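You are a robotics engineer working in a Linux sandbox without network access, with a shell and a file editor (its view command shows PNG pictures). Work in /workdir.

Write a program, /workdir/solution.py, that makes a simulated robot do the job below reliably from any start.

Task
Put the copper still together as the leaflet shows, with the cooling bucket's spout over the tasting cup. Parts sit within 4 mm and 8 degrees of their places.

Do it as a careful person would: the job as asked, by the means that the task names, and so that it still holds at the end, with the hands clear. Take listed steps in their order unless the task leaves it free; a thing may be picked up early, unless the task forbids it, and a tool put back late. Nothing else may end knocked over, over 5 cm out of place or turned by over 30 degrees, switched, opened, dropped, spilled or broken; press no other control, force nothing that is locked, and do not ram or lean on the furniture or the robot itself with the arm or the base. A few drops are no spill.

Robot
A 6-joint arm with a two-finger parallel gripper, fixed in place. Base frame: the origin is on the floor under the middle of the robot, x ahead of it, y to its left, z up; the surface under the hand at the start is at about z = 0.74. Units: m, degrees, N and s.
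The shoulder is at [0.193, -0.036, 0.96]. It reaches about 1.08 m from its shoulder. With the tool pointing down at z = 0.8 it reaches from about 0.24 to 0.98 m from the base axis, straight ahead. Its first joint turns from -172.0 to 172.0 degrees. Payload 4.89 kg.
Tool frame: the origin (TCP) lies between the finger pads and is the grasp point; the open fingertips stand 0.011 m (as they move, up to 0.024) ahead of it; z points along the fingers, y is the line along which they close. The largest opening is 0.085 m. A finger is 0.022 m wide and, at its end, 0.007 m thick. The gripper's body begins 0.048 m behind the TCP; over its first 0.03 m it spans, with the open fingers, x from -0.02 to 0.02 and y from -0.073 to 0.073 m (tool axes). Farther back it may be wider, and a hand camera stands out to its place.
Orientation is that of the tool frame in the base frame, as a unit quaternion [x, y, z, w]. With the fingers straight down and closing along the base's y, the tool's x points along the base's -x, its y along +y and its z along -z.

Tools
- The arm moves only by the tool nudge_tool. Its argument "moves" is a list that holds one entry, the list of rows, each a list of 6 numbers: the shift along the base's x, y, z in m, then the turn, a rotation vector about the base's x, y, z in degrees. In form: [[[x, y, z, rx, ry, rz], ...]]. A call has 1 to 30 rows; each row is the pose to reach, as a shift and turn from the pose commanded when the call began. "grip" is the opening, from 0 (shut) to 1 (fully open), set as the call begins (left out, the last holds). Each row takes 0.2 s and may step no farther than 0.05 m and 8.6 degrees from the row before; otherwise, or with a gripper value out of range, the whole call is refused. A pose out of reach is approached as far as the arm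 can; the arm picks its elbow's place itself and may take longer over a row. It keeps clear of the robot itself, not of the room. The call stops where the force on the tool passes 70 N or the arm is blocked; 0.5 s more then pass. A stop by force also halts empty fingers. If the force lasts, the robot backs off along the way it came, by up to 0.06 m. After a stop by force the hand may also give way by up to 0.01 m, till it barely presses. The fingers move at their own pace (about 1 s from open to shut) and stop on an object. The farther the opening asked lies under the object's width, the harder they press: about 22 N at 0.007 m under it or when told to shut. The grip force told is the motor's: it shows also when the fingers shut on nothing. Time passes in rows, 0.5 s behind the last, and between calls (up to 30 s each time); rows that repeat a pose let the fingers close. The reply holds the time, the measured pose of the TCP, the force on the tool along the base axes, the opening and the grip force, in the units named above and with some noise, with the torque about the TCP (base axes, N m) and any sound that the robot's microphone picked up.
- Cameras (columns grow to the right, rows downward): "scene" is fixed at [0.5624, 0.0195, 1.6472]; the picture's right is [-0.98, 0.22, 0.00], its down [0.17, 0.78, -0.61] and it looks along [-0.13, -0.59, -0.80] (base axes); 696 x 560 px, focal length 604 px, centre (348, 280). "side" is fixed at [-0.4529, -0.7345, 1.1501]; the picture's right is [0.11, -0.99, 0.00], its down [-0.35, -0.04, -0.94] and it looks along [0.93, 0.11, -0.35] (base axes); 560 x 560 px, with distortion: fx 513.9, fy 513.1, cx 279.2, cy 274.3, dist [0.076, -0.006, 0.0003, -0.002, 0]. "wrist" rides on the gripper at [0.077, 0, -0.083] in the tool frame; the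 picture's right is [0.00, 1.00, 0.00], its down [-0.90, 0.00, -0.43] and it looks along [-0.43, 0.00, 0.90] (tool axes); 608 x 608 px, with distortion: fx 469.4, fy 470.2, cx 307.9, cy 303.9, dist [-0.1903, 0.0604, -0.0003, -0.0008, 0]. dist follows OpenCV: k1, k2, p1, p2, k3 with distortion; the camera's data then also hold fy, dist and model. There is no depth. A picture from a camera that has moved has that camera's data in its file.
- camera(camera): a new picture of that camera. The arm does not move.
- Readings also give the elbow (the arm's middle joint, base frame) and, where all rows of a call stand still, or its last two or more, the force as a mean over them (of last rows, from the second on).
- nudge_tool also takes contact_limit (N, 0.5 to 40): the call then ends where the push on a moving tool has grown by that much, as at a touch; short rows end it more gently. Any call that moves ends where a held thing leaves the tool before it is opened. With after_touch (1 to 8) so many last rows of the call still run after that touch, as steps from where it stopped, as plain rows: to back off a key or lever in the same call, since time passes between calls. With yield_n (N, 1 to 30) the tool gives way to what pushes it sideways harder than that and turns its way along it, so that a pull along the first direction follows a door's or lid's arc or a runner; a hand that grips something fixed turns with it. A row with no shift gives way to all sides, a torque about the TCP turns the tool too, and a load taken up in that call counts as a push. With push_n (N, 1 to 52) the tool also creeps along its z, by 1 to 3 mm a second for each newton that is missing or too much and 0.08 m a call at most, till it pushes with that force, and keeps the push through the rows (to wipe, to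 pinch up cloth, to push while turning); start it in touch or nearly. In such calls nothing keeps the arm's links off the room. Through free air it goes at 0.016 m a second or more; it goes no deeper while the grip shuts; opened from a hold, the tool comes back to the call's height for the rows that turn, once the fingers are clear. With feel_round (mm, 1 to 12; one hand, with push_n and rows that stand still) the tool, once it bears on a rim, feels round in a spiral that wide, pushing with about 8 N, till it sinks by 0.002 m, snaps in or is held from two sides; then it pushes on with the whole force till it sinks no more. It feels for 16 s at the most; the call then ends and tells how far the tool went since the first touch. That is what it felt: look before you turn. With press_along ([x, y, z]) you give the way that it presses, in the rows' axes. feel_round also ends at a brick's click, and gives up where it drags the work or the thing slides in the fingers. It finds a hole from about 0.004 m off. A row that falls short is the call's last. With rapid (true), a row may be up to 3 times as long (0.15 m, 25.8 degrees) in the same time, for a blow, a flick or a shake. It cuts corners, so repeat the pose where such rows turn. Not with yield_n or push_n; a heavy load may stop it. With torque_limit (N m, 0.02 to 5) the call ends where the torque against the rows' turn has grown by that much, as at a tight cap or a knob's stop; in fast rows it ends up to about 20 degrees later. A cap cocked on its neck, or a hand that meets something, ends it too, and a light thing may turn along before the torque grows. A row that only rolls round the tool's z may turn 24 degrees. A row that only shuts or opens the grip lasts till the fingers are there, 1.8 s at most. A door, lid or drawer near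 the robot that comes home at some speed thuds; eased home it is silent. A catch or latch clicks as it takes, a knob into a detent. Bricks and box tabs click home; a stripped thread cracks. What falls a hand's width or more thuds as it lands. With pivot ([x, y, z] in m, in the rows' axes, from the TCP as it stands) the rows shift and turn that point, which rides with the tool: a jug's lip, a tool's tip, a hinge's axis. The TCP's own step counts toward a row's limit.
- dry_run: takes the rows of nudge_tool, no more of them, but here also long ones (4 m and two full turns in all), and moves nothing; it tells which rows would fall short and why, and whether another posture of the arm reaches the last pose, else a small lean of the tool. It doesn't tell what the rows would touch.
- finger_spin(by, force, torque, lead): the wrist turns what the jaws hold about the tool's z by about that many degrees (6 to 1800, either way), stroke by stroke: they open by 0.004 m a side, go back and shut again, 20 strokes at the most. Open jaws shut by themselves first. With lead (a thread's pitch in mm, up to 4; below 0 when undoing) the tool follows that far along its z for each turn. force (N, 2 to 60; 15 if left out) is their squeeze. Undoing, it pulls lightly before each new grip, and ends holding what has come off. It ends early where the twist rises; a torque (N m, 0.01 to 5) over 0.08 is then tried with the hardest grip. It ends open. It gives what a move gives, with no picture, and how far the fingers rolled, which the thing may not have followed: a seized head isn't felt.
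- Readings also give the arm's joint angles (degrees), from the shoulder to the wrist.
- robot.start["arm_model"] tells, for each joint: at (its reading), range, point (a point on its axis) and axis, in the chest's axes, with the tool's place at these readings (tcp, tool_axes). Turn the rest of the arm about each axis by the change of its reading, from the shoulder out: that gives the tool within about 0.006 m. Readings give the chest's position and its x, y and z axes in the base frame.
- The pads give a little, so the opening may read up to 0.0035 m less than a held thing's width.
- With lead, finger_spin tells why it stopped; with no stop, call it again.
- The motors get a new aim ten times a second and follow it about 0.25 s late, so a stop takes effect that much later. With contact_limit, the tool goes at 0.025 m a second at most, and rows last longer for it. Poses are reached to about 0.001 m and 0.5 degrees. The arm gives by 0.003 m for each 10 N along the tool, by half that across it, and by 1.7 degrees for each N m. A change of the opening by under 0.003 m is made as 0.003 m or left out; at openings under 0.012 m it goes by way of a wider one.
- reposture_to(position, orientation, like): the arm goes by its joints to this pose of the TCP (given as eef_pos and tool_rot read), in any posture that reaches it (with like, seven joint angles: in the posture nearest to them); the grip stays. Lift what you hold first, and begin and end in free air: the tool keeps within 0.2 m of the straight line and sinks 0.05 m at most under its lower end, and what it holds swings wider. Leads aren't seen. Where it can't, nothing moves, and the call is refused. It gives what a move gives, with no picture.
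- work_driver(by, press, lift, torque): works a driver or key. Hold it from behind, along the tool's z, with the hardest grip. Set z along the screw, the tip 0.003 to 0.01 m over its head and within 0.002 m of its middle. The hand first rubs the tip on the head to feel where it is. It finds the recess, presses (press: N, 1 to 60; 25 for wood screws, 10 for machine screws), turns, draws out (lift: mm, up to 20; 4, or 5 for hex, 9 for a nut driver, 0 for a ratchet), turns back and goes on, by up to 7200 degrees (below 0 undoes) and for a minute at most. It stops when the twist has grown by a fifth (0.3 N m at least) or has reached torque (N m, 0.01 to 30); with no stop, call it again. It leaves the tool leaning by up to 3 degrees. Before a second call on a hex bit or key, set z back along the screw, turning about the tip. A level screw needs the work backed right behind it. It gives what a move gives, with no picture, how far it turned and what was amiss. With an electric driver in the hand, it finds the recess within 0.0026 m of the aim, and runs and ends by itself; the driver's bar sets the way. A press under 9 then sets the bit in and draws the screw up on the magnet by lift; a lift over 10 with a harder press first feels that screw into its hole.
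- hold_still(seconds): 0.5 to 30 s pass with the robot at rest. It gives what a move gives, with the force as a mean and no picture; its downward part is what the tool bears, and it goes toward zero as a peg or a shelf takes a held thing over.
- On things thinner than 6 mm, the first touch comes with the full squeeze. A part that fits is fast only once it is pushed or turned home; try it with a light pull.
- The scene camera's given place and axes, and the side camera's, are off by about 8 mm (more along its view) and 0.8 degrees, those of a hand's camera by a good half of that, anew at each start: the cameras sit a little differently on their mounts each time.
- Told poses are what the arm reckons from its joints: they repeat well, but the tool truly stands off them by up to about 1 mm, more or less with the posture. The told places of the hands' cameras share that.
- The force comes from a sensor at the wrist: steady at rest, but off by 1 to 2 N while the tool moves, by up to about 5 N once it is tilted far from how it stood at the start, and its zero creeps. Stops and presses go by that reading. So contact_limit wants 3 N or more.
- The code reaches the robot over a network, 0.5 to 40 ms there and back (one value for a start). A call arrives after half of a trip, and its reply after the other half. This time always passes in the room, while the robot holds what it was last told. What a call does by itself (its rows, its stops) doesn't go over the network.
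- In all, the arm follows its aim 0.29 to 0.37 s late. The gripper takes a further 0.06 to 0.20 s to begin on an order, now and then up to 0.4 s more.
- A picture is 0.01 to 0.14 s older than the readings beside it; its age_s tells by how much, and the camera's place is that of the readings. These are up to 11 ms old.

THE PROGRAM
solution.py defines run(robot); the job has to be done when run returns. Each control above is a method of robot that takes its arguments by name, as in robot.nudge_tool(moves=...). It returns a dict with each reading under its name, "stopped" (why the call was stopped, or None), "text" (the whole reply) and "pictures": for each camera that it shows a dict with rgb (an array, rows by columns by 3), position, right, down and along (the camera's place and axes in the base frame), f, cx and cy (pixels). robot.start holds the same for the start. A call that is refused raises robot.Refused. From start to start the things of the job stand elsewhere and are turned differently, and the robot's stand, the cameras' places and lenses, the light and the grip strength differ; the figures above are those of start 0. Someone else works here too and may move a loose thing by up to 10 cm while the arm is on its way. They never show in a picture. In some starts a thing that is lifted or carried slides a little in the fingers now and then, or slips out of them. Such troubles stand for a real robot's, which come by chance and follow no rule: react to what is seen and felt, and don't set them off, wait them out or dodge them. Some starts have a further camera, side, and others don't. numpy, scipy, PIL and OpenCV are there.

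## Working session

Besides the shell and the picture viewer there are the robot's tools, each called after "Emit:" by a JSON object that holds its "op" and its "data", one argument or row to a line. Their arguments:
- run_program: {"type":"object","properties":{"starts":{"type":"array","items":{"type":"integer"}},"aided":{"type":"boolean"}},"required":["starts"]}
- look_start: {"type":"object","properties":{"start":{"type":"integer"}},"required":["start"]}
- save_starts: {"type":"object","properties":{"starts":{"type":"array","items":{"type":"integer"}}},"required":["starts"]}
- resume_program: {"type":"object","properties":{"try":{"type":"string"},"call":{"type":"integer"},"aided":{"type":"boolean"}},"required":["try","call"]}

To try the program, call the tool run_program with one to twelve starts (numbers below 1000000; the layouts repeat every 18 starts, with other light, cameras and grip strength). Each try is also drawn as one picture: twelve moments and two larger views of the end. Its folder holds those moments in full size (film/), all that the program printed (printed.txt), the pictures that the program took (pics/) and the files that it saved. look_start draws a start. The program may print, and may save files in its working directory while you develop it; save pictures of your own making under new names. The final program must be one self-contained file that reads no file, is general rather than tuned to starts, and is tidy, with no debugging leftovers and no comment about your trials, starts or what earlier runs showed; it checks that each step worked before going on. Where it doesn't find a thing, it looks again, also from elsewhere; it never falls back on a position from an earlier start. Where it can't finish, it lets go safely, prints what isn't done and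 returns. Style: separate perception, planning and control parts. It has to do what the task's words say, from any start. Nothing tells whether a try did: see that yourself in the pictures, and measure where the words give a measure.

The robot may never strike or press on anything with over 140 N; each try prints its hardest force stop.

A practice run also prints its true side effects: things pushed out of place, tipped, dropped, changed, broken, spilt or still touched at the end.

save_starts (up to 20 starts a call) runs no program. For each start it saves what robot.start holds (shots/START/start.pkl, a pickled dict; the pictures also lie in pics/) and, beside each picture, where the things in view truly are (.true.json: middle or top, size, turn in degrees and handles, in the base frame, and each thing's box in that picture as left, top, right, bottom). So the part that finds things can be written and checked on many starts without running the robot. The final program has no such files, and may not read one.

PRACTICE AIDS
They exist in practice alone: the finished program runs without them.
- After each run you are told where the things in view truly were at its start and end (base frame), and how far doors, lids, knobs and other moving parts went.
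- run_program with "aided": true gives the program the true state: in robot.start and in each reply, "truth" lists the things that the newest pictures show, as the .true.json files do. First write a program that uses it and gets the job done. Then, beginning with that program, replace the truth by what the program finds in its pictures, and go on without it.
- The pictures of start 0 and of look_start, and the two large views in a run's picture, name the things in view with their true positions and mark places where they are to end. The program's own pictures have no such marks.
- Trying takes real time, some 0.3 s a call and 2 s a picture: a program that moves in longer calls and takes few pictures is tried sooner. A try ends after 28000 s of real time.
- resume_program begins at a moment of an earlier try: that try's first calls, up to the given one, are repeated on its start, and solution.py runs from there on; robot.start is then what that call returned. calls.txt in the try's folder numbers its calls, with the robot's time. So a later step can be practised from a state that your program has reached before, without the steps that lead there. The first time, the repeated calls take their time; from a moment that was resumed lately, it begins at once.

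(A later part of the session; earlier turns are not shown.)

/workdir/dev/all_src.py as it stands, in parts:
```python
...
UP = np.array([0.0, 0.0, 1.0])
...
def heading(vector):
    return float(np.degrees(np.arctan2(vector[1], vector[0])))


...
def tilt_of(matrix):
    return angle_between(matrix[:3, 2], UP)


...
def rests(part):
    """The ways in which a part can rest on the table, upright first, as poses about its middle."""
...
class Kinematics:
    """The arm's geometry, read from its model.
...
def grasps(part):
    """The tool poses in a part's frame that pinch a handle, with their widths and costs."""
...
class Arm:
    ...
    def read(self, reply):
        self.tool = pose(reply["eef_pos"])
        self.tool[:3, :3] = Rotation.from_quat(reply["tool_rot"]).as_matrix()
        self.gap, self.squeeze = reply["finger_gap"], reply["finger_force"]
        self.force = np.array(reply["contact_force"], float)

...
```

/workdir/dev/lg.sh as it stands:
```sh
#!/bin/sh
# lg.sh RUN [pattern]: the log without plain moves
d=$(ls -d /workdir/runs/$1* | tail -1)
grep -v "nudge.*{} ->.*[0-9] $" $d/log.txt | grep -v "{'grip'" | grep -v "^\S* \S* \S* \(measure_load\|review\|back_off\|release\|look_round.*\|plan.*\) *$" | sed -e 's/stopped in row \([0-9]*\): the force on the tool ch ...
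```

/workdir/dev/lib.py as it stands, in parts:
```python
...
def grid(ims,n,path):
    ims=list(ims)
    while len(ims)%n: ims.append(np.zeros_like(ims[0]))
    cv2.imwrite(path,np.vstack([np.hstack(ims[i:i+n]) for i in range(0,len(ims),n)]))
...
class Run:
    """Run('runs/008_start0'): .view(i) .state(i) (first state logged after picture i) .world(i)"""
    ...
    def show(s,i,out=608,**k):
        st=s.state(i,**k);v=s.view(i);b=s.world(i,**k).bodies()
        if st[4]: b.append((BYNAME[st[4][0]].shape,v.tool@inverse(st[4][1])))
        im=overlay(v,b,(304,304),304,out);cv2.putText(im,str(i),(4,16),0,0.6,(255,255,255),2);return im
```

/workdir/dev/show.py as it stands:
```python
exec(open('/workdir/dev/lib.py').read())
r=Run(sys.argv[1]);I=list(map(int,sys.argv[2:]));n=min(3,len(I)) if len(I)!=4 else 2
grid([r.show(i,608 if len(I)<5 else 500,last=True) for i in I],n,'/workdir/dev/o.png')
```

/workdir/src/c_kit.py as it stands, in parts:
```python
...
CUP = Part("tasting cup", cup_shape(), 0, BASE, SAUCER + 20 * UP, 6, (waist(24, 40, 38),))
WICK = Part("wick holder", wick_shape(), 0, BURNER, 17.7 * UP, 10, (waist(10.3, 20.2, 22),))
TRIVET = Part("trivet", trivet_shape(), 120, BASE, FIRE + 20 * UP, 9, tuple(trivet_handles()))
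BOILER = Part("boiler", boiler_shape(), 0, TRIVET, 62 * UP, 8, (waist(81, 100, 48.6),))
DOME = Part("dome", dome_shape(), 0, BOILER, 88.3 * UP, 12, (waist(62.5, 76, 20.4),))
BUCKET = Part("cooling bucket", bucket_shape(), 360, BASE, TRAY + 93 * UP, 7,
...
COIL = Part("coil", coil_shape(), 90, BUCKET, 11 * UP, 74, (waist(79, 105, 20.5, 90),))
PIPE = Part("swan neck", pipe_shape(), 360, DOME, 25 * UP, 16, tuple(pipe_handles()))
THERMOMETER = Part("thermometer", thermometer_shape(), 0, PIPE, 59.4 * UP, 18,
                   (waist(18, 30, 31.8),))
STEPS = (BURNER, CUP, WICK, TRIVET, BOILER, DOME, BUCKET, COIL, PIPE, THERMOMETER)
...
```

```bash
cd /workdir && sed -n '/fit_in spirit/,$p' runs/010_start0/log.txt | cut -c1-250 | grep -v "   cam"
```

```text
[45 t120 c48] fit_in spirit burner
[45 t120 c48] take spirit burner
[45 t120 c48] plan spirit burner
[46 t133 c52]     nudge 24 [190.9, 70.1, -55.4, -7.2, 7.3, 89.3] {} -> [0.5677, -0.4586, 0.957] F [-0.2, -0.1, 0.2] M [0.0, -0.02, 0.02] g 0.0853 0.0 
[47 t139 c52]     nudge 24 [176.6, 145.7, -53.1, -3.2, 4.2, 90.1] {} -> [0.7444, -0.3126, 0.9039] F [-0.5, 0.1, 0.4] M [-0.01, -0.08, 0.02] g 0.0853 0.1 
[48 t139 c52] review 
[48 t139 c52] follow spirit burner  => True 0.9544921465544423 spirit b (745.9,-313.8,740.0 y0.0 t0.0) err[0.9, 1.2, 0.0] truth(y110.0 t0 z[0.74, 0.768])
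[49 t140 c52]     nudge 3 [0.0, 0.0, 0.0, 0.0, 0.0, 0.0] {'grip': 0.6823529411764706} -> [0.7444, -0.3126, 0.9039] F [-0.6, 0.1, 0.5] M [-0.01, -0.09, 0.02] g 0.0585 0.1 
[50 t143 c52]     nudge 9 [1.5, -1.2, -85.0, -0.2, 0.1, 0.1] {} -> [0.7462, -0.3137, 0.819] F [-0.2, 0.1, 0.4] M [0.0, -0.04, 0.01] g 0.0585 0.0 
[51 t143 c52] follow spirit burner  => True 0.9015722032683197 spirit b (746.1,-313.8,740.0 y0.0 t0.0) err[1.1, 1.2, 0.0] truth(y110.0 t0 z[0.74, 0.768])
[52 t144 c52]     nudge 3 [0.2, -0.2, -5.4, -0.2, -0.0, 0.1] {} -> [0.746, -0.3138, 0.8137] F [0.0, 0.3, 0.7] M [-0.03, 0.0, 0.02] g 0.0585 0.0 
[53 t147 c52]     nudge 11 [0.1, -0.0, -39.8, 0.3, -0.1, -0.3] {'contact_limit': 5} -> [0.7463, -0.314, 0.7742] F [0.3, 0.3, 0.5] M [-0.04, 0.04, 0.02] g 0.0585 0.0 
[54 t149 c52]     nudge 3 [0.0, 0.0, 0.0, 0.0, 0.0, 0.0] {'grip': 0.38823529411764707} -> [0.7463, -0.3141, 0.7742] F [0.1, 0.3, 0.4] M [-0.04, 0.02, 0.02] g 0.0428 19.0 
[55 t151 c52]     nudge 5 [0.0, 0.0, 10.0, 0.0, 0.0, 0.0] {'contact_limit': 25} -> [0.7462, -0.3141, 0.7839] F [-0.2, 0.3, -0.9] M [-0.02, -0.02, 0.0] g 0.0428 19.0 
[56 t152 c52]     nudge 5 [0.0, 0.0, 30.0, 0.0, 0.0, 0.0] {} -> [0.7462, -0.3139, 0.814] F [-0.3, 0.3, -1.0] M [-0.04, -0.05, 0.0] g 0.0428 19.2 
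[57 t152 c52] measure_load 
[57 t152 c53] measure_load  => 0.8916679724298585 hold (0.4,-0.4,33.1 y149.9 t179.4) part (745.3,-313.2,781.2 y0.1 t0.8) err[0.5, 1.7, 1.2] truth(y110.0 t0 z[0.78, 0.808])
[57 t152 c53] seat 
[58 t154 c53]     nudge 6 [0.0, 0.0, 80.0, 0.0, 0.0, 0.0] {} -> [0.746, -0.3139, 0.8938] F [0.0, 0.2, -0.5] M [-0.02, 0.01, 0.0] g 0.0333 0.1 stopped in row 6: the held thing left the tool; the commanded pose is now the measured one
[58 t154 c53] seat raised Mishap('stopped in row 6: the held thing left the tool; the commanded pose is now the measured one')
[58 t154 c53] recover 
[59 t156 c53]     nudge 3 [0.0, 0.0, 0.0, 0.0, 0.0, 0.0] {'grip': 0.6823529411764706} -> [0.746, -0.3139, 0.8937] F [-0.2, 0.3, -0.4] M [-0.03, -0.02, 0.01] g 0.0585 0.0 
[59 t156 c53] back_off 
[60 t159 c53]     nudge 10 [-0.2, -0.1, 100.0, 0.0, 0.0, 0.0] {} -> [0.7458, -0.3138, 0.9936] F [0.3, 0.0, 0.0] M [0.01, 0.05, 0.0] g 0.0585 0.1 
[60 t159 c53] find spirit burner  
[60 t159 c53] look_round spirit burner    
[61 t164 c53]     nudge 20 [16.2, -27.4, 27.7, 2.5, -0.3, 75.1] {} -> [0.7622, -0.3409, 1.0212] F [-0.2, 0.6, 0.3] M [-0.08, -0.04, 0.02] g 0.0585 0.1 
[62 t168 c53]     nudge 20 [15.1, -28.4, 28.2, 4.2, -3.1, 74.9] {} -> [0.7773, -0.3695, 1.0496] F [-0.5, 0.7, -0.1] M [-0.1, -0.07, 0.0] g 0.0585 0.1 
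[63 t170 c53]     nudge 3 [0.0, 0.0, 0.0, 0.0, 0.0, 0.0] {'grip': 1.0} -> [0.7773, -0.3695, 1.0496] F [-0.6, 0.6, 0.1] M [-0.08, -0.09, 0.0] g 0.0853 0.1 
[65 t175 c53]     nudge 21 [-43.5, 45.6, -1.2, -4.4, 0.4, -75.0] {} -> [0.7336, -0.3243, 1.0483] F [0.0, -0.2, 0.3] M [0.03, 0.0, 0.02] g 0.0853 0.1 
[66 t180 c53]     nudge 21 [-45.9, 44.6, 1.1, 0.6, -4.0, -75.1] {} -> [0.6883, -0.2796, 1.0493] F [0.7, -0.4, 0.3] M [0.07, 0.1, 0.01] g 0.0853 0.2 
[67 t180 c53] pick_out spirit burner    => 0.93 (753.7,-260.5,740.0 y0.0 t0.0)
[67 t180 c53] find spirit burner   => spirit b (753.7,-260.5,740.0 y0.0 t0.0) err[0.7, 1.5, 0.0] truth(y116.0 t0 z[0.74, 0.768])
[67 t180 c53] take spirit burner
[67 t180 c53] plan spirit burner
[68 t187 c57]     nudge 11 [65.7, 19.1, -145.6, 2.5, 3.9, 0.0] {} -> [0.7542, -0.26, 0.9035] F [-0.4, 0.0, 0.6] M [0.01, -0.06, 0.01] g 0.0853 0.0 
[69 t187 c57] review 
[69 t187 c57] follow spirit burner  => True 0.9486156627047799 spirit b (753.8,-260.5,740.0 y0.0 t0.0) err[0.8, 1.5, 0.0] truth(y116.0 t0 z[0.74, 0.768])
[70 t189 c57]     nudge 3 [0.0, 0.0, 0.0, 0.0, 0.0, 0.0] {'grip': 0.6823529411764706} -> [0.7541, -0.26, 0.9035] F [-0.4, 0.2, 0.3] M [0.0, -0.05, 0.01] g 0.0585 0.1 
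[71 t192 c57]     nudge 9 [-0.3, -0.5, -84.6, -0.2, 0.2, 0.1] {} -> [0.753, -0.2607, 0.8192] F [0.0, 0.3, 0.7] M [-0.04, 0.02, 0.02] g 0.0585 0.1 
[72 t192 c57] follow spirit burner  => True 0.9100929629738984 spirit b (753.9,-260.6,740.0 y0.0 t0.0) err[0.9, 1.4, 0.0] truth(y116.0 t0 z[0.74, 0.768])
[73 t193 c57]     nudge 3 [1.1, -0.0, -5.5, -0.2, 0.2, 0.1] {} -> [0.7542, -0.2612, 0.8134] F [-0.3, 0.1, 0.6] M [0.0, -0.05, 0.04] g 0.0585 0.0 
[74 t196 c57]     nudge 11 [-0.3, 0.6, -39.5, 0.2, -0.3, 0.1] {'contact_limit': 5} -> [0.7542, -0.2604, 0.7746] F [-0.2, 0.1, 0.5] M [0.0, -0.03, 0.02] g 0.0585 0.0 
[75 t198 c57]     nudge 3 [0.0, 0.0, 0.0, 0.0, 0.0, 0.0] {'grip': 0.38823529411764707} -> [0.7541, -0.2603, 0.7746] F [-0.3, 0.3, 0.5] M [-0.02, -0.03, 0.02] g 0.0422 19.0 
[76 t199 c57]     nudge 5 [0.0, 0.0, 10.0, 0.0, 0.0, 0.0] {'contact_limit': 25} -> [0.754, -0.2599, 0.7841] F [-0.4, 0.3, -1.0] M [-0.03, -0.05, 0.02] g 0.0422 18.5 
[77 t201 c57]     nudge 5 [0.0, 0.0, 30.0, 0.0, 0.0, 0.0] {} -> [0.7539, -0.26, 0.8144] F [0.1, -0.1, -0.7] M [0.03, 0.02, -0.01] g 0.0422 18.4 
[78 t201 c57] measure_load 
[78 t201 c57] measure_load  => 0.9098977320819888 hold (0.2,-0.2,33.4 y150.4 t179.0) part (753.0,-259.5,781.0 y-0.0 t0.8) err[0.1, 1.4, 1.0] truth(y116.0 t0 z[0.78, 0.808])
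[78 t201 c57] seat 
[79 t203 c58]     nudge 6 [0.0, -0.0, 80.0, -0.0, -0.0, 0.0] {} -> [0.7535, -0.2596, 0.8942] F [0.0, 0.3, 0.2] M [-0.03, 0.0, 0.0] g 0.0333 0.1 stopped in row 6: the held thing left the tool; the commanded pose is now the measured one heard: thud
[79 t203 c58] seat raised Mishap('stopped in row 6: the held thing left the tool; the commanded pose is now the measured one')
[79 t203 c58] recover 
[80 t205 c58]     nudge 3 [0.0, 0.0, 0.0, 0.0, 0.0, 0.0] {'grip': 0.6823529411764706} -> [0.7535, -0.2596, 0.8942] F [0.2, 0.4, 0.0] M [-0.04, 0.03, -0.01] g 0.0585 0.0 
[80 t205 c58] back_off 
[81 t207 c58]     nudge 10 [-0.3, 0.5, 100.0, 0.0, 0.0, 0.0] {} -> [0.7532, -0.2596, 0.9944] F [-0.2, 0.1, -0.3] M [0.0, -0.02, 0.02] g 0.0585 0.1 
[81 t207 c58] find spirit burner  
[81 t207 c58] look_round spirit burner    
[82 t212 c58]     nudge 20 [16.4, -27.3, 27.2, 2.6, 0.1, 74.8] {} -> [0.7694, -0.2864, 1.0212] F [-0.3, 0.5, 0.3] M [-0.05, -0.03, 0.02] g 0.0585 0.0 
[83 t217 c58]     nudge 20 [15.5, -28.7, 28.2, 4.4, -3.0, 74.7] {} -> [0.7851, -0.3151, 1.0493] F [-0.2, 0.3, 0.2] M [-0.03, -0.03, 0.01] g 0.0585 0.1 
[84 t218 c58]     nudge 3 [0.0, 0.0, 0.0, 0.0, 0.0, 0.0] {'grip': 1.0} -> [0.7851, -0.3151, 1.0493] F [-0.1, 0.4, 0.0] M [-0.04, -0.01, 0.01] g 0.0853 0.1 
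[86 t223 c58]     nudge 21 [-43.5, 45.6, -1.0, -4.3, 0.4, -75.0] {} -> [0.7413, -0.2697, 1.0484] F [0.1, -0.2, 0.2] M [0.04, -0.01, 0.01] g 0.0853 0.0 
[87 t228 c58]     nudge 21 [-46.0, 44.1, 1.0, 0.7, -4.3, -74.9] {} -> [0.6955, -0.2253, 1.0496] F [0.3, -0.3, -0.1] M [0.04, 0.05, 0.01] g 0.0853 0.1 
[88 t228 c59] pick_out spirit burner    => 0.26 (773.0,-247.1,740.0 y0.0 t0.0)
[88 t228 c59] pick_out spirit burner    => 0.86 (780.5,-243.2,761.0 y-60.8 t90.0)
[88 t228 c59] find spirit burner   => spirit b (780.5,-243.2,761.0 y-60.8 t90.0) err[-0.0, 1.6, -1.0] truth(y119.0 t90 z[0.74, 0.784])
[88 t228 c59] take spirit burner
[88 t228 c59] plan spirit burner
[89 t242 c66]     nudge 26 [-17.4, -68.7, -178.2, -3.1, -36.6, 58.2] {} -> [0.6783, -0.2943, 0.8715] F [0.0, -0.1, 1.8] M [-0.09, 0.12, -0.01] g 0.0853 0.0 
[90 t242 c66] review 
[90 t242 c66] follow spirit burner  => True 0.803872964641103 spirit b (782.2,-242.0,761.0 y-59.7 t90.0) err[1.8, 2.6, -1.0] truth(y119.0 t90 z[0.74, 0.784])
[91 t244 c66]     nudge 3 [0.0, 0.0, 0.0, 0.0, 0.0, 0.0] {'grip': 0.6823529411764706} -> [0.6783, -0.2943, 0.8715] F [0.2, 0.1, 1.7] M [-0.11, 0.13, -0.03] g 0.0585 0.1 
[92 t246 c66]     nudge 9 [51.4, 24.4, -65.0, -0.2, -0.2, 1.1] {} -> [0.7297, -0.27, 0.8066] F [-0.5, -0.3, 1.6] M [-0.08, 0.03, 0.01] g 0.0585 0.0 
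[93 t246 c66] follow spirit burner  => True 0.7511480624328825 spirit b (782.4,-242.2,761.0 y-59.9 t90.0) err[2.0, 2.4, -1.0] truth(y119.0 t90 z[0.74, 0.784])
[94 t248 c66]     nudge 3 [3.1, 1.2, -4.1, -0.2, -0.0, -0.2] {} -> [0.733, -0.2683, 0.8021] F [-0.3, -0.2, 1.7] M [-0.09, 0.08, -0.01] g 0.0585 0.0 
[95 t251 c66]     nudge 11 [22.7, 11.3, -30.0, 0.3, -0.1, -0.1] {'contact_limit': 5} -> [0.7551, -0.2572, 0.7724] F [-0.7, -0.4, 1.7] M [-0.07, 0.01, -0.02] g 0.0585 0.0 
[96 t252 c66]     nudge 3 [0.0, 0.0, 0.0, 0.0, 0.0, 0.0] {'grip': 0.38823529411764707} -> [0.755, -0.2571, 0.7725] F [-0.5, -0.4, 1.9] M [-0.05, 0.03, -0.01] g 0.0428 19.4 
[97 t254 c66]     nudge 5 [0.0, 0.0, 10.0, 0.0, 0.0, 0.0] {'contact_limit': 25} -> [0.7553, -0.257, 0.7823] F [-0.1, -0.2, 0.1] M [-0.06, 0.05, -0.03] g 0.0428 19.6 
[98 t256 c66]     nudge 5 [0.0, 0.0, 30.0, 0.0, 0.0, 0.0] {} -> [0.7552, -0.2569, 0.8124] F [0.0, 0.0, 0.4] M [-0.07, 0.06, -0.03] g 0.0428 20.0 
[99 t256 c66] measure_load 
[99 t256 c66] measure_load  => 0.964207648378414 hold (2.9,10.0,29.2 y-104.9 t132.0) part (780.6,-242.7,801.1 y-59.5 t88.1) err[0.1, 1.1, 0.6] truth(y120.0 t90 z[0.779, 0.823])
[99 t256 c66] seat 
[99 t256 c66] seat raised Stuck("the spirit burner can't be seated as it is held")
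[99 t256 c66] fit_in raised Stuck("the spirit burner can't be seated as it is held")
[99 t256 c66] END
```

Emit:
{"op": "run_program", "data": {
  "starts": [1,2,3],
  "aided": true
}}

```text
start 1: the program ran to its end; ended at 773 s after 331 calls; force stops 0; side effects: none; picture: runs/011_start1/film.png
truly, at the start (base frame, m): still base middle [0.646, -0.509, 0.79], turned -135.0 degrees; spirit burner middle [0.971, -0.315, 0.754], turned 34.0 degrees; wick holder middle [0.232, -0.775, 0.754], turned -23.0 degrees; tasting cup middle [0.426, -0.746, 0.76], turned 37.0 degrees; iron trivet middle [0.717, -0.264, 0.775], turned 107.0 degrees; copper boiler middle [0.878, -0.41, 0.79], turned -112.0 degrees; copper dome middle [0.806, -0.143, 0.778], turned 177.0 degrees; cooling bucket middle [0.34, -0.582, 0.782], turned 163.0 degrees; copper coil middle [0.339, -0.971, 0.792], turned 144.0 degrees; swan neck pipe middle [0.519, -0.763, 0.792], turned -135.0 degrees; thermometer middle [0.328, -0.71, 0.755], turned -154.0 degrees
truly, at the end (base frame, m): still base middle [0.646, -0.509, 0.79], turned -135.0 degrees; spirit burner middle [0.702, -0.472, 0.774], turned 18.0 degrees; wick holder middle [0.703, -0.473, 0.792], turned -23.0 degrees; tasting cup middle [0.558, -0.533, 0.78], turned 64.0 degrees; iron trivet middle [0.698, -0.473, 0.795], turned 104.0 degrees; copper boiler middle [0.703, -0.473, 0.872], turned -112.0 degrees; copper dome middle [0.702, -0.474, 0.946], turned 177.0 degrees; cooling bucket middle [0.587, -0.563, 0.875], turned -134.0 degrees; copper coil middle [0.597, -0.574, 0.896], turned 136.0 degrees; swan neck pipe middle [0.65, -0.524, 0.975], turned -136.0 degrees; thermometer middle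 [0.701, -0.474, 1.009], turned -48.0 degrees
truly, parts that move: sixth red game bead slides from 0 (shut) to 228 (open) mm: 0 at the start, 0 to 0 on the way, 0 at the end; fifth red game bead slides from 0 (shut) to 228 (open) mm: 0 at the start, 0 to 0 on the way, 0 at the end; fourth red game bead slides from 0 (shut) to 228 (open) mm: 0 at the start, 0 to 0 on the way, 0 at the end
spirit burner: the spirit burner wasn't there

start 2: the program ran to its end; ended at 728 s after 324 calls; force stops 0; side effects: none; picture: runs/011_start2/film.png
truly, at the start (base frame, m): still base middle [0.708, -0.307, 0.79], turned -129.0 degrees; spirit burner middle [1.023, -0.256, 0.754], turned 42.0 degrees; wick holder middle [0.351, -0.714, 0.754], turned 131.0 degrees; tasting cup middle [0.509, -0.389, 0.76], turned 141.0 degrees; iron trivet middle [0.532, -0.1, 0.775], turned 100.0 degrees; copper boiler middle [0.795, 0.001, 0.79], turned 169.0 degrees; copper dome middle [0.937, -0.065, 0.778], turned -115.0 degrees; cooling bucket middle [0.47, -0.307, 0.782], turned 129.0 degrees; copper coil middle [0.359, -0.575, 0.792], turned -85.0 degrees; swan neck pipe middle [0.523, -0.611, 0.792], turned -137.0 degrees; thermometer middle [0.429, -0.482, 0.755], turned 113.0 degrees
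truly, at the end (base frame, m): still base middle [0.708, -0.307, 0.79], turned -129.0 degrees; spirit burner middle [0.76, -0.264, 0.774], turned 33.0 degrees; wick holder middle [0.76, -0.264, 0.792], turned 91.0 degrees; tasting cup middle [0.622, -0.34, 0.78], turned 131.0 degrees; iron trivet middle [0.754, -0.265, 0.795], turned 111.0 degrees; copper boiler middle [0.758, -0.264, 0.872], turned 160.0 degrees; copper dome middle [0.758, -0.264, 0.946], turned -124.0 degrees; cooling bucket middle [0.655, -0.367, 0.875], turned -129.0 degrees; copper coil middle [0.667, -0.377, 0.896], turned -38.0 degrees; swan neck pipe middle [0.712, -0.32, 0.975], turned -129.0 degrees; thermometer middle [0.757, -0.265, 1.009], turned 59.0 degrees

start 3: the program ran to its end; ended at 540 s after 233 calls; force stops 0; side effects: none; picture: runs/011_start3/film.png
truly, at the start (base frame, m): still base middle [0.609, -0.377, 0.79], turned -64.0 degrees; spirit burner middle [0.8, -0.013, 0.754], turned 80.0 degrees; wick holder middle [0.467, -0.455, 0.754], turned 153.0 degrees; tasting cup middle [0.235, -0.683, 0.76], turned 27.0 degrees; iron trivet middle [0.713, -0.165, 0.775], turned 31.0 degrees; copper boiler middle [0.869, -0.486, 0.79], turned 114.0 degrees; copper dome middle [0.992, -0.372, 0.778], turned -71.0 degrees; cooling bucket middle [0.341, -0.253, 0.782], turned -111.0 degrees; copper coil middle [0.431, -0.53, 0.792], turned 34.0 degrees; swan neck pipe middle [0.515, -0.609, 0.792], turned -134.0 degrees; thermometer middle [0.403, -0.609, 0.755], turned -31.0 degrees; pipe stand middle [0.484, -0.642, 0.769], turned -134.0 degrees
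truly, at the end (base frame, m): still base middle [0.609, -0.377, 0.79], turned -64.0 degrees; spirit burner middle [0.592, -0.314, 0.774], turned 79.0 degrees; wick holder middle [0.592, -0.313, 0.792], turned 164.0 degrees; tasting cup middle [0.603, -0.469, 0.78], turned 143.0 degrees; iron trivet middle [0.587, -0.312, 0.795], turned 56.0 degrees; copper boiler middle [0.59, -0.315, 0.872], turned 109.0 degrees; copper dome middle [0.591, -0.315, 0.946], turned -77.0 degrees; cooling bucket middle [0.324, -0.365, 0.762], turned 8.0 degrees; copper coil middle [0.431, -0.53, 0.792], turned 34.0 degrees; swan neck pipe middle [0.515, -0.609, 0.792], turned -134.0 degrees; thermometer middle [0.403, -0.609, 0.755], turned -31.0 degrees
truly, parts that move: sixth red game bead slides from 0 (shut) to 228 (open) mm: 0 at the start, 0 to 0 on the way, 0 at the end; fifth cream game bead slides from 0 (shut) to 228 (open) mm: 0 at the start, 0 to 0 on the way, 0 at the end
cooling bucket: stopped in row 5: the held thing left the tool; the commanded pose is now the measured one
Not finished: there is no way to take the cooling bucket. Not in place: cooling bucket, coil, swan neck, thermometer.
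```

View /workdir/runs/011_start2/film.png

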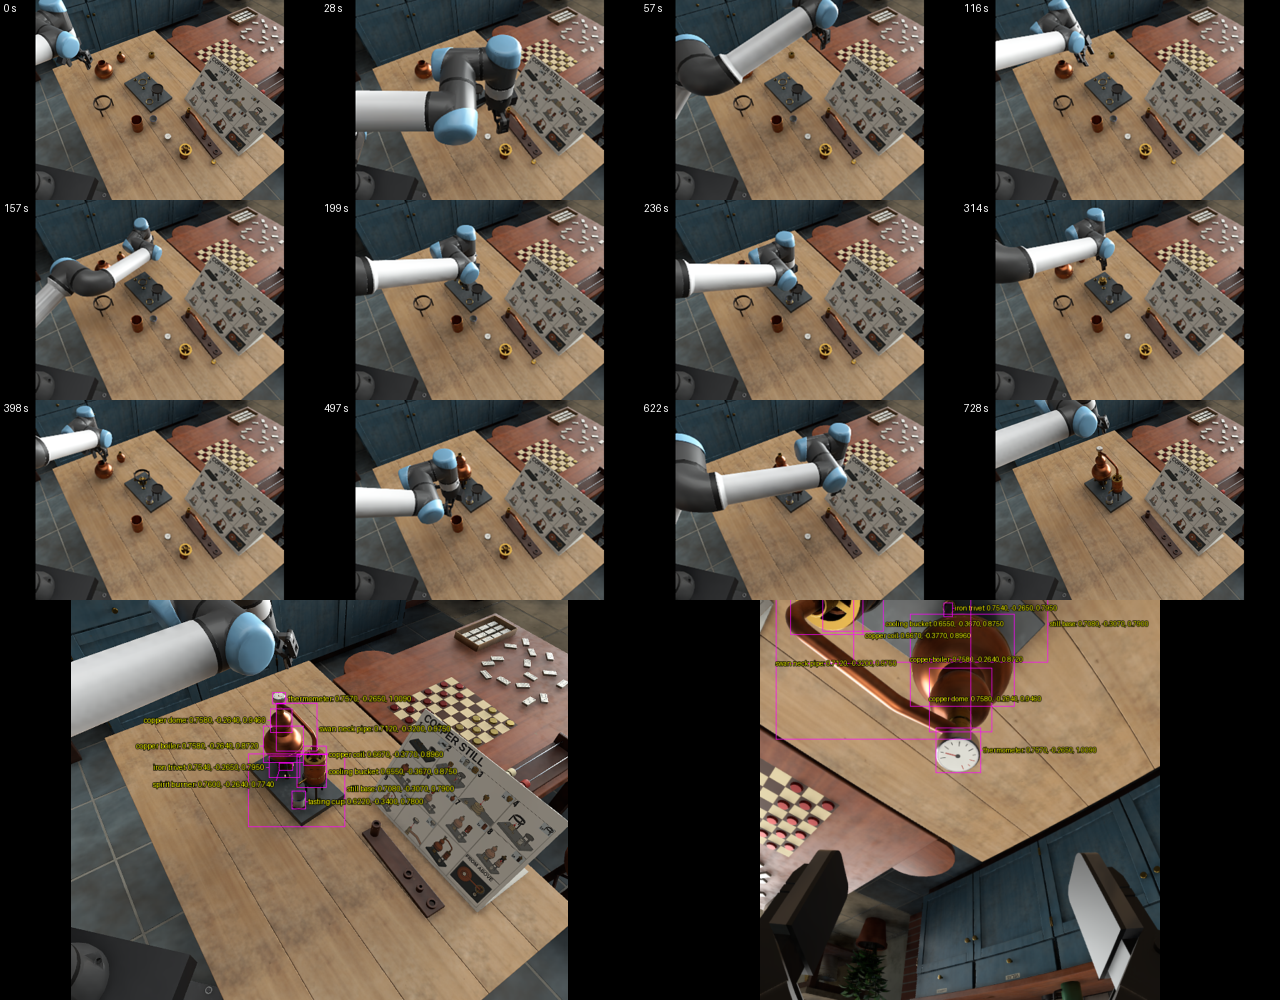

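```bash
cd /workdir && for k in 1 2; do dev/lg.sh 011_start$k | grep -v "   cam" | sed -n '/fit_in boiler/,$p' | grep "confirm.*=>\|TOUCH\|measure_load" | awk '/measure_load/{l=$0;next}{if(l)print l;l="";print}' | cut -c1-200; done; dev/lg.sh 011_start3 | tail -22
```

```text
[185 t447 c98] measure_load  => 0.71 hold (-1.2,1.5,101.3 y149.9 t170.1) part (700.8,-473.7,838.1 y-0.1 t0.1) err[-1.2, -0.7, 0.2] truth(y-112.0 t0 z[0.838, 0.938])
[188 t454 c98]     nudge 17 [-0.1, 0.2, -9.1, 0.0, 0.1, 0.1] {'contact_limit': 3} -> [0.7, -0.472, 0.9235] F [0.0, 0.9, -2.3] M [-0.11, 0.01, -0.02] g 0.0487 36.3 TOUCH row 9
[195 t471 c99] confirm boiler => True boiler (701.5,-473.6,821.7 y-21.8 t0.3) err[-1.3, -0.6, -0.2] truth(y-112.0 t0 z[0.822, 0.922]) seat (700.4,-473.7,822.4 y-135.4 t0.0)
[212 t508 c101] measure_load  => 0.60 hold (1.1,0.1,84.9 y165.0 t179.6) part (702.0,-474.0,929.8 y-1.2 t0.3) err[-0.9, -0.9, 0.8] truth(y176.0 t0 z[0.929, 1.005])
[215 t515 c101]     nudge 17 [-0.6, 0.4, -9.5, -0.2, 0.0, -0.0] {'contact_limit': 3} -> [0.7032, -0.4733, 0.9934] F [-0.3, 0.5, 0.6] M [-0.12, -0.05, 0.02] g 0.0203 32.6 TOUCH row 11
[222 t530 c101] confirm dome => True dome (702.2,-473.3,908.3 y-9.9 t0.1) err[-0.8, -1.4, 0.3] truth(y177.0 t0 z[0.908, 0.984]) seat (700.6,-472.8,910.0 y-135.2 t0.0)
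[239 t563 c105] measure_load  => 0.54 hold (-0.8,1.6,69.1 y-74.9 t179.6) part (596.5,-574.4,848.0 y-135.3 t0.3) err[-1.6, -0.3, 1.5] truth(y-135.0 t0 z[0.846, 0.932])
[241 t568 c105]     nudge 7 [0.1, -0.6, -8.4, 0.2, -0.0, -0.1] {'contact_limit': 4} -> [0.5986, -0.5748, 0.9065] F [-0.9, 1.4, -0.7] M [-0.11, -0.06, 0.01] g 0.0577 37.4 TOUCH row 7
[248 t583 c106] confirm cooling bucket => True cooling  (596.4,-574.1,833.2 y-134.7 t0.8) err[-1.4, -0.2, 0.7] truth(y-134.0 t0 z[0.833, 0.918]) seat (596.8,-574.8,833.0 y-135.1 t0.0)
[266 t622 c108] measure_load  => 0.66 hold (4.3,6.7,107.4 y61.8 t150.0) part (597.1,-574.3,926.0 y45.1 t0.2) err[-1.1, -0.3, 0.6] truth(y136.0 t1 z[0.925, 1.031])
[270 t637 c108]     nudge 17 [-0.1, -0.0, -9.4, 0.1, -0.3, -0.2] {'contact_limit': 3} -> [0.5952, -0.5664, 0.9519] F [-0.6, 3.0, -0.3] M [-0.37, -0.06, -0.1] g 0.0209 35.9 TOUCH row 9
[277 t654 c109] confirm coil => True coil (598.9,-575.5,843.9 y45.8 t1.3) err[-1.1, -1.0, 0.4] truth(y136.0 t0 z[0.844, 0.949]) seat (596.4,-573.7,844.2 y-135.2 t0.0)
[294 t689 c111] measure_load  => 0.61 hold (72.8,0.2,75.6 y179.8 t169.6) part (702.3,-472.7,957.6 y-136.7 t0.1) err[0.5, 0.8, 1.8] truth(y-137.0 t0 z[0.955, 1.037])
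[297 t696 c111]     nudge 19 [0.1, -0.1, -10.7, 0.1, 0.3, 0.0] {'contact_limit': 3} -> [0.6497, -0.5235, 1.0123] F [-0.1, 0.5, 1.6] M [-0.13, -0.06, 0.01] g 0.0116 30.9 TOUCH row 5
[304 t712 c112] confirm swan neck => True swan nec (699.6,-473.5,934.9 y-136.4 t2.0) err[-0.6, -0.3, 0.8] truth(y-137.0 t0 z[0.935, 1.016]) seat (702.6,-473.2,933.3 y-136.4 t0.0)
[321 t750 c117] measure_load  => 0.64 hold (0.1,2.0,33.5 y104.9 t170.1) part (701.9,-475.5,1019.8 y105.1 t0.3) err[0.8, -1.3, -1.0] truth(y-49.0 t0 z[1.021, 1.051])
[324 t758 c117]     nudge 17 [0.2, 0.1, -9.0, -0.3, 0.0, -0.3] {'contact_limit': 3} -> [0.6992, -0.4757, 1.0266] F [0.3, 1.2, 1.0] M [-0.21, -0.01, -0.01] g 0.0313 40.4 TOUCH row 11
[331 t773 c117] confirm thermometer => True thermome (700.4,-476.3,993.6 y97.6 t1.1) err[-0.8, -1.9, -0.1] truth(y-48.0 t0 z[0.994, 1.024]) seat (702.2,-474.3,994.3 y-135.0 t0.0)
[178 t415 c89] measure_load  => 0.71 hold (-0.5,0.2,100.8 y164.9 t179.1) part (758.3,-264.0,836.8 y-9.2 t0.0) err[-0.7, 0.1, 0.9] truth(y160.0 t0 z[0.836, 0.937])
[181 t421 c89]     nudge 17 [-0.1, 0.0, -9.5, 0.1, -0.0, 0.0] {'contact_limit': 3} -> [0.7566, -0.2637, 0.9229] F [-0.9, 0.7, -2.5] M [-0.14, -0.12, 0.0] g 0.0492 38.1 TOUCH row 7
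[188 t435 c90] confirm boiler => True boiler (757.2,-264.1,821.5 y-4.6 t0.1) err[-0.9, -0.1, -0.4] truth(y160.0 t0 z[0.822, 0.922]) seat (757.2,-263.6,821.4 y-128.9 t0.0)
[205 t467 c91] measure_load  => 0.66 hold (0.2,-0.0,85.1 y165.3 t179.7) part (757.8,-263.6,929.1 y-9.4 t0.4) err[-0.4, 0.3, 1.0] truth(y-124.0 t0 z[0.928, 1.005])
[208 t474 c92]     nudge 17 [0.1, -0.0, -9.2, 0.0, -0.1, 0.1] {'contact_limit': 3} -> [0.7572, -0.2643, 0.994] F [-1.0, 1.0, 1.0] M [-0.14, -0.13, 0.01] g 0.0208 36.5 TOUCH row 10
[215 t490 c92] confirm dome => True dome (756.6,-263.4,906.2 y-25.3 t1.0) err[-1.2, 0.1, -1.9] truth(y-124.0 t0 z[0.908, 0.984]) seat (756.1,-263.5,909.8 y-129.0 t0.0)
[232 t522 c95] measure_load  => 0.67 hold (-0.8,0.7,71.5 y-48.3 t179.3) part (665.7,-376.4,847.7 y-129.4 t0.1) err[-1.7, -0.4, 1.2] truth(y-129.0 t0 z[0.847, 0.932])
[235 t528 c95]     nudge 18 [-0.3, 0.0, -10.2, 0.1, 0.1, 0.1] {'contact_limit': 3} -> [0.6669, -0.3766, 0.9052] F [-0.9, 1.2, 0.1] M [-0.19, -0.12, 0.0] g 0.058 37.9 TOUCH row 7
[242 t544 c96] confirm cooling bucket => True cooling  (666.3,-375.7,831.3 y-128.1 t0.6) err[-1.0, 0.8, -1.2] truth(y-129.0 t0 z[0.833, 0.918]) seat (666.2,-376.5,833.0 y-128.7 t0.0)
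[259 t578 c98] measure_load  => 0.63 hold (-0.1,-0.2,106.4 y-0.1 t178.3) part (666.2,-375.5,924.0 y141.0 t0.5) err[-1.2, 1.3, -0.5] truth(y-39.0 t1 z[0.923, 1.03])
[263 t593 c98]     nudge 18 [0.6, 0.1, -9.9, 0.2, 0.2, -0.1] {'contact_limit': 3} -> [0.6664, -0.3758, 0.9509] F [-0.2, 0.9, 0.9] M [-0.11, 0.0, 0.0] g 0.0208 36.2 TOUCH row 6
[270 t610 c99] confirm coil => True coil (666.2,-375.8,843.6 y141.8 t0.4) err[-0.6, -0.3, 0.1] truth(y-38.0 t0 z[0.844, 0.949]) seat (665.6,-375.3,842.3 y-129.0 t0.0)
[288 t650 c101] measure_load  => 0.75 hold (69.8,0.5,78.3 y-179.6 t177.1) part (757.8,-264.1,954.9 y-129.0 t0.3) err[0.0, 0.9, -1.5] truth(y-129.0 t0 z[0.956, 1.039])
[291 t657 c101]     nudge 18 [-0.1, -0.0, -10.1, -0.1, -0.0, -0.1] {'contact_limit': 3} -> [0.7143, -0.3186, 1.0115] F [-0.3, 1.0, 0.4] M [-0.13, -0.07, 0.0] g 0.0115 34.8 TOUCH row 6
[298 t674 c102] confirm swan neck => True swan nec (755.8,-264.0,933.8 y-128.8 t1.3) err[-0.7, 1.3, -0.2] truth(y-129.0 t0 z[0.935, 1.016]) seat (757.7,-264.2,931.1 y-129.0 t0.0)
[314 t706 c105] measure_load  => 0.58 hold (0.1,0.2,33.7 y119.7 t179.1) part (757.5,-264.8,1019.7 y-54.0 t0.3) err[0.4, -0.7, -0.1] truth(y59.0 t1 z[1.02, 1.05])
[317 t714 c105]     nudge 18 [0.4, -0.1, -10.1, -0.2, -0.1, 0.1] {'contact_limit': 3} -> [0.7573, -0.2648, 1.027] F [-0.4, 1.2, 0.9] M [-0.15, -0.04, -0.01] g 0.0316 33.8 TOUCH row 9
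[324 t728 c106] confirm thermometer => True thermome (756.6,-265.4,992.8 y-37.1 t0.7) err[-0.4, -0.2, -0.9] truth(y59.0 t0 z[0.994, 1.024]) seat (757.1,-264.6,993.1 y-128.9 t0.0)
[215 t508 c96]    cam 64
[215 t508 c96] follow cooling bucket  => True 0.92 cooling  (355.9,-258.8,740.0 y-110.8 t0.0) err[0.0, -0.2, 0.5] truth(y-111.0 t0 z[0.74, 0.825])
[218 t512 c96]    cam 65
[218 t512 c96] follow cooling bucket  => True 0.89 cooling  (355.8,-258.9,740.0 y-110.8 t0.0) err[-0.0, -0.2, 0.5] truth(y-111.0 t0 z[0.74, 0.825])
[220 t516 c96]     nudge 11 [0.6, -0.3, -39.8, -0.0, 0.2, 0.1] {'contact_limit': 5} -> [0.3561, -0.2588, 0.8103] F [0.1, -0.3, -0.5] M [0.01, 0.02, 0.03] g 0.0728 0.0 
[222 t520 c96]     nudge 5 [0.0, 0.0, 10.0, 0.0, 0.0, 0.0] {'contact_limit': 25} -> [0.3559, -0.2585, 0.8203] F [0.1, -0.8, -2.3] M [0.07, 0.02, 0.01] g 0.0577 25.2 
[224 t521 c96]    cam 66
[224 t521 c97] measure_load  => 0.94 hold (1.1,0.6,67.9 y-149.5 t179.5) part (355.9,-258.1,782.6 y-111.4 t0.2) err[0.0, 0.8, 2.1] truth(y-111.0 t0 z[0.78, 0.865])
[224 t521 c97] seat 
[225 t523 c97]     nudge 8 [0.0, -0.0, 120.0, -0.0, -0.0, 0.0] {} -> [0.3559, -0.2589, 0.944] F [0.4, -0.9, -0.8] M [0.11, 0.05, 0.02] g 0.0479 0.1 stopped in row 5: the held thing left the tool; the commanded pose is no
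[225 t523 c97] seat raised Mishap('stopped in row 5: the held thing left the tool; the commanded pose is now the measured one')
[225 t523 c97] recover 
[227 t527 c97] find cooling bucket  
[230 t532 c97]    cam 67
[233 t540 c97]    cam 68
[233 t540 c98] pick_out cooling bucket    => 0.14 (339.5,-379.1,740.0 y151.3 t0.0)
[233 t540 c100] pick_out cooling bucket    => 0.78 (332.4,-321.6,768.5 y7.3 t90.0)
[233 t540 c100] find cooling bucket   => cooling  (332.4,-321.6,768.5 y7.3 t90.0) err[26.6, 3.0, 6.5] truth(y8.0 t90 z[0.716, 0.808])
[233 t540 c100] take cooling bucket
[233 t540 c117] take raised Stuck('there is no way to take the cooling bucket')
[233 t540 c117] fit_in raised Stuck('there is no way to take the cooling bucket')
[233 t540 c117] END
```

```bash
cd /workdir
python3 - <<'EOF'
s=open('/workdir/src/c_kit.py').read()
s=s.replace('BURNER, 17.7 * UP','BURNER, 17.7 * UP').replace('BOILER, 88.3 * UP, 12','BOILER, 86.2 * UP, 14').replace('DOME, 25 * UP, 16','DOME, 26.8 * UP, 15').replace('PIPE, 59.4 * UP','PIPE, 59 * UP')
open('/workdir/src/c_kit.py','w').write(s)
exec(open('/workdir/dev/lib.py').read())
for p in STEPS: print(p.name,round(p.shape.reach,3),np.round(p.shape.skin[:,:3].mean(0)*1000),[(round(tilt_of(r)),round(heading(-r[2,:3]))) for r in rests(p)],len(grasps(p)[0]))
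r=Run('011_start3');K=Kinematics(r.start);print(vars(K))
grid([r.show(i,608,last=True) for i in (67,68)],2,'/workdir/dev/o.png')
EOF
```

```text
spirit burner 0.027 [-0.  0. 14.] [(0, -180), (180, -90), (90, -108), (46, -90)] 812
tasting cup 0.029 [-0.  0. 21.] [(0, -180), (85, -33), (180, -90), (47, -180), (148, 174)] 788
wick holder 0.017 [-0.  0. 15.] [(0, -180), (90, -26), (135, 16), (62, 48), (180, -90)] 648
trivet 0.067 [ 0.  0. 47.] [(0, -180), (180, -90), (71, 30), (147, 89), (99, 180), (105, -121), (63, 105), (63, 75)] 4728
boiler 0.066 [-0.  0. 44.] [(0, -180), (121, -36), (180, -90), (91, -178), (37, -180), (62, 152)] 796
dome 0.044 [-0. -0. 33.] [(0, -180), (116, 163), (80, 164), (49, -60), (180, -90)] 726
cooling bucket 0.063 [-0. -4. 37.] [(0, -180), (90, -27), (90, -153), (90, 89), (60, -30), (48, -148), (47, 91), (180, -90), (90, -75), (90, -105), (39, -105)] 19680
coil 0.057 [-0. -0. 55.] [(0, -180), (83, -180), (83, 64), (83, -64), (123, -180), (123, -123), (180, -90)] 4872
swan neck 0.09 [77. -0. 57.] [(0, -180), (90, 89), (90, -89), (134, -80), (134, 80), (162, 58), (162, -58), (42, 105), (42, -105), (119, -54), (119, 54), (131, 20), (131, -20), (90, 127), (90, -127), (73, -45), (73, 45), (90, -15), (90, 15), (80, 153), (80, -153), (79, -180)] 8120
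thermometer 0.023 [-0. -0. 20.] [(0, -180), (180, -90), (51, 165), (90, -158), (129, 90)] 714
{'centre': array([0.06, 0.  , 0.96]), 'offset': np.float64(0.13399695207071752), 'upper': np.float64(0.42504010674348386), 'fore': np.float64(0.3920197026500554), 'span': np.float64(0.8070598093935393), 'wrist': np.float64(0.09998239), 'hand': np.float64(0.24208376000000004), 'swing_limit': np.float64(2.792526803190927), 'roll_limit': np.float64(2.9670597283903604)}
```

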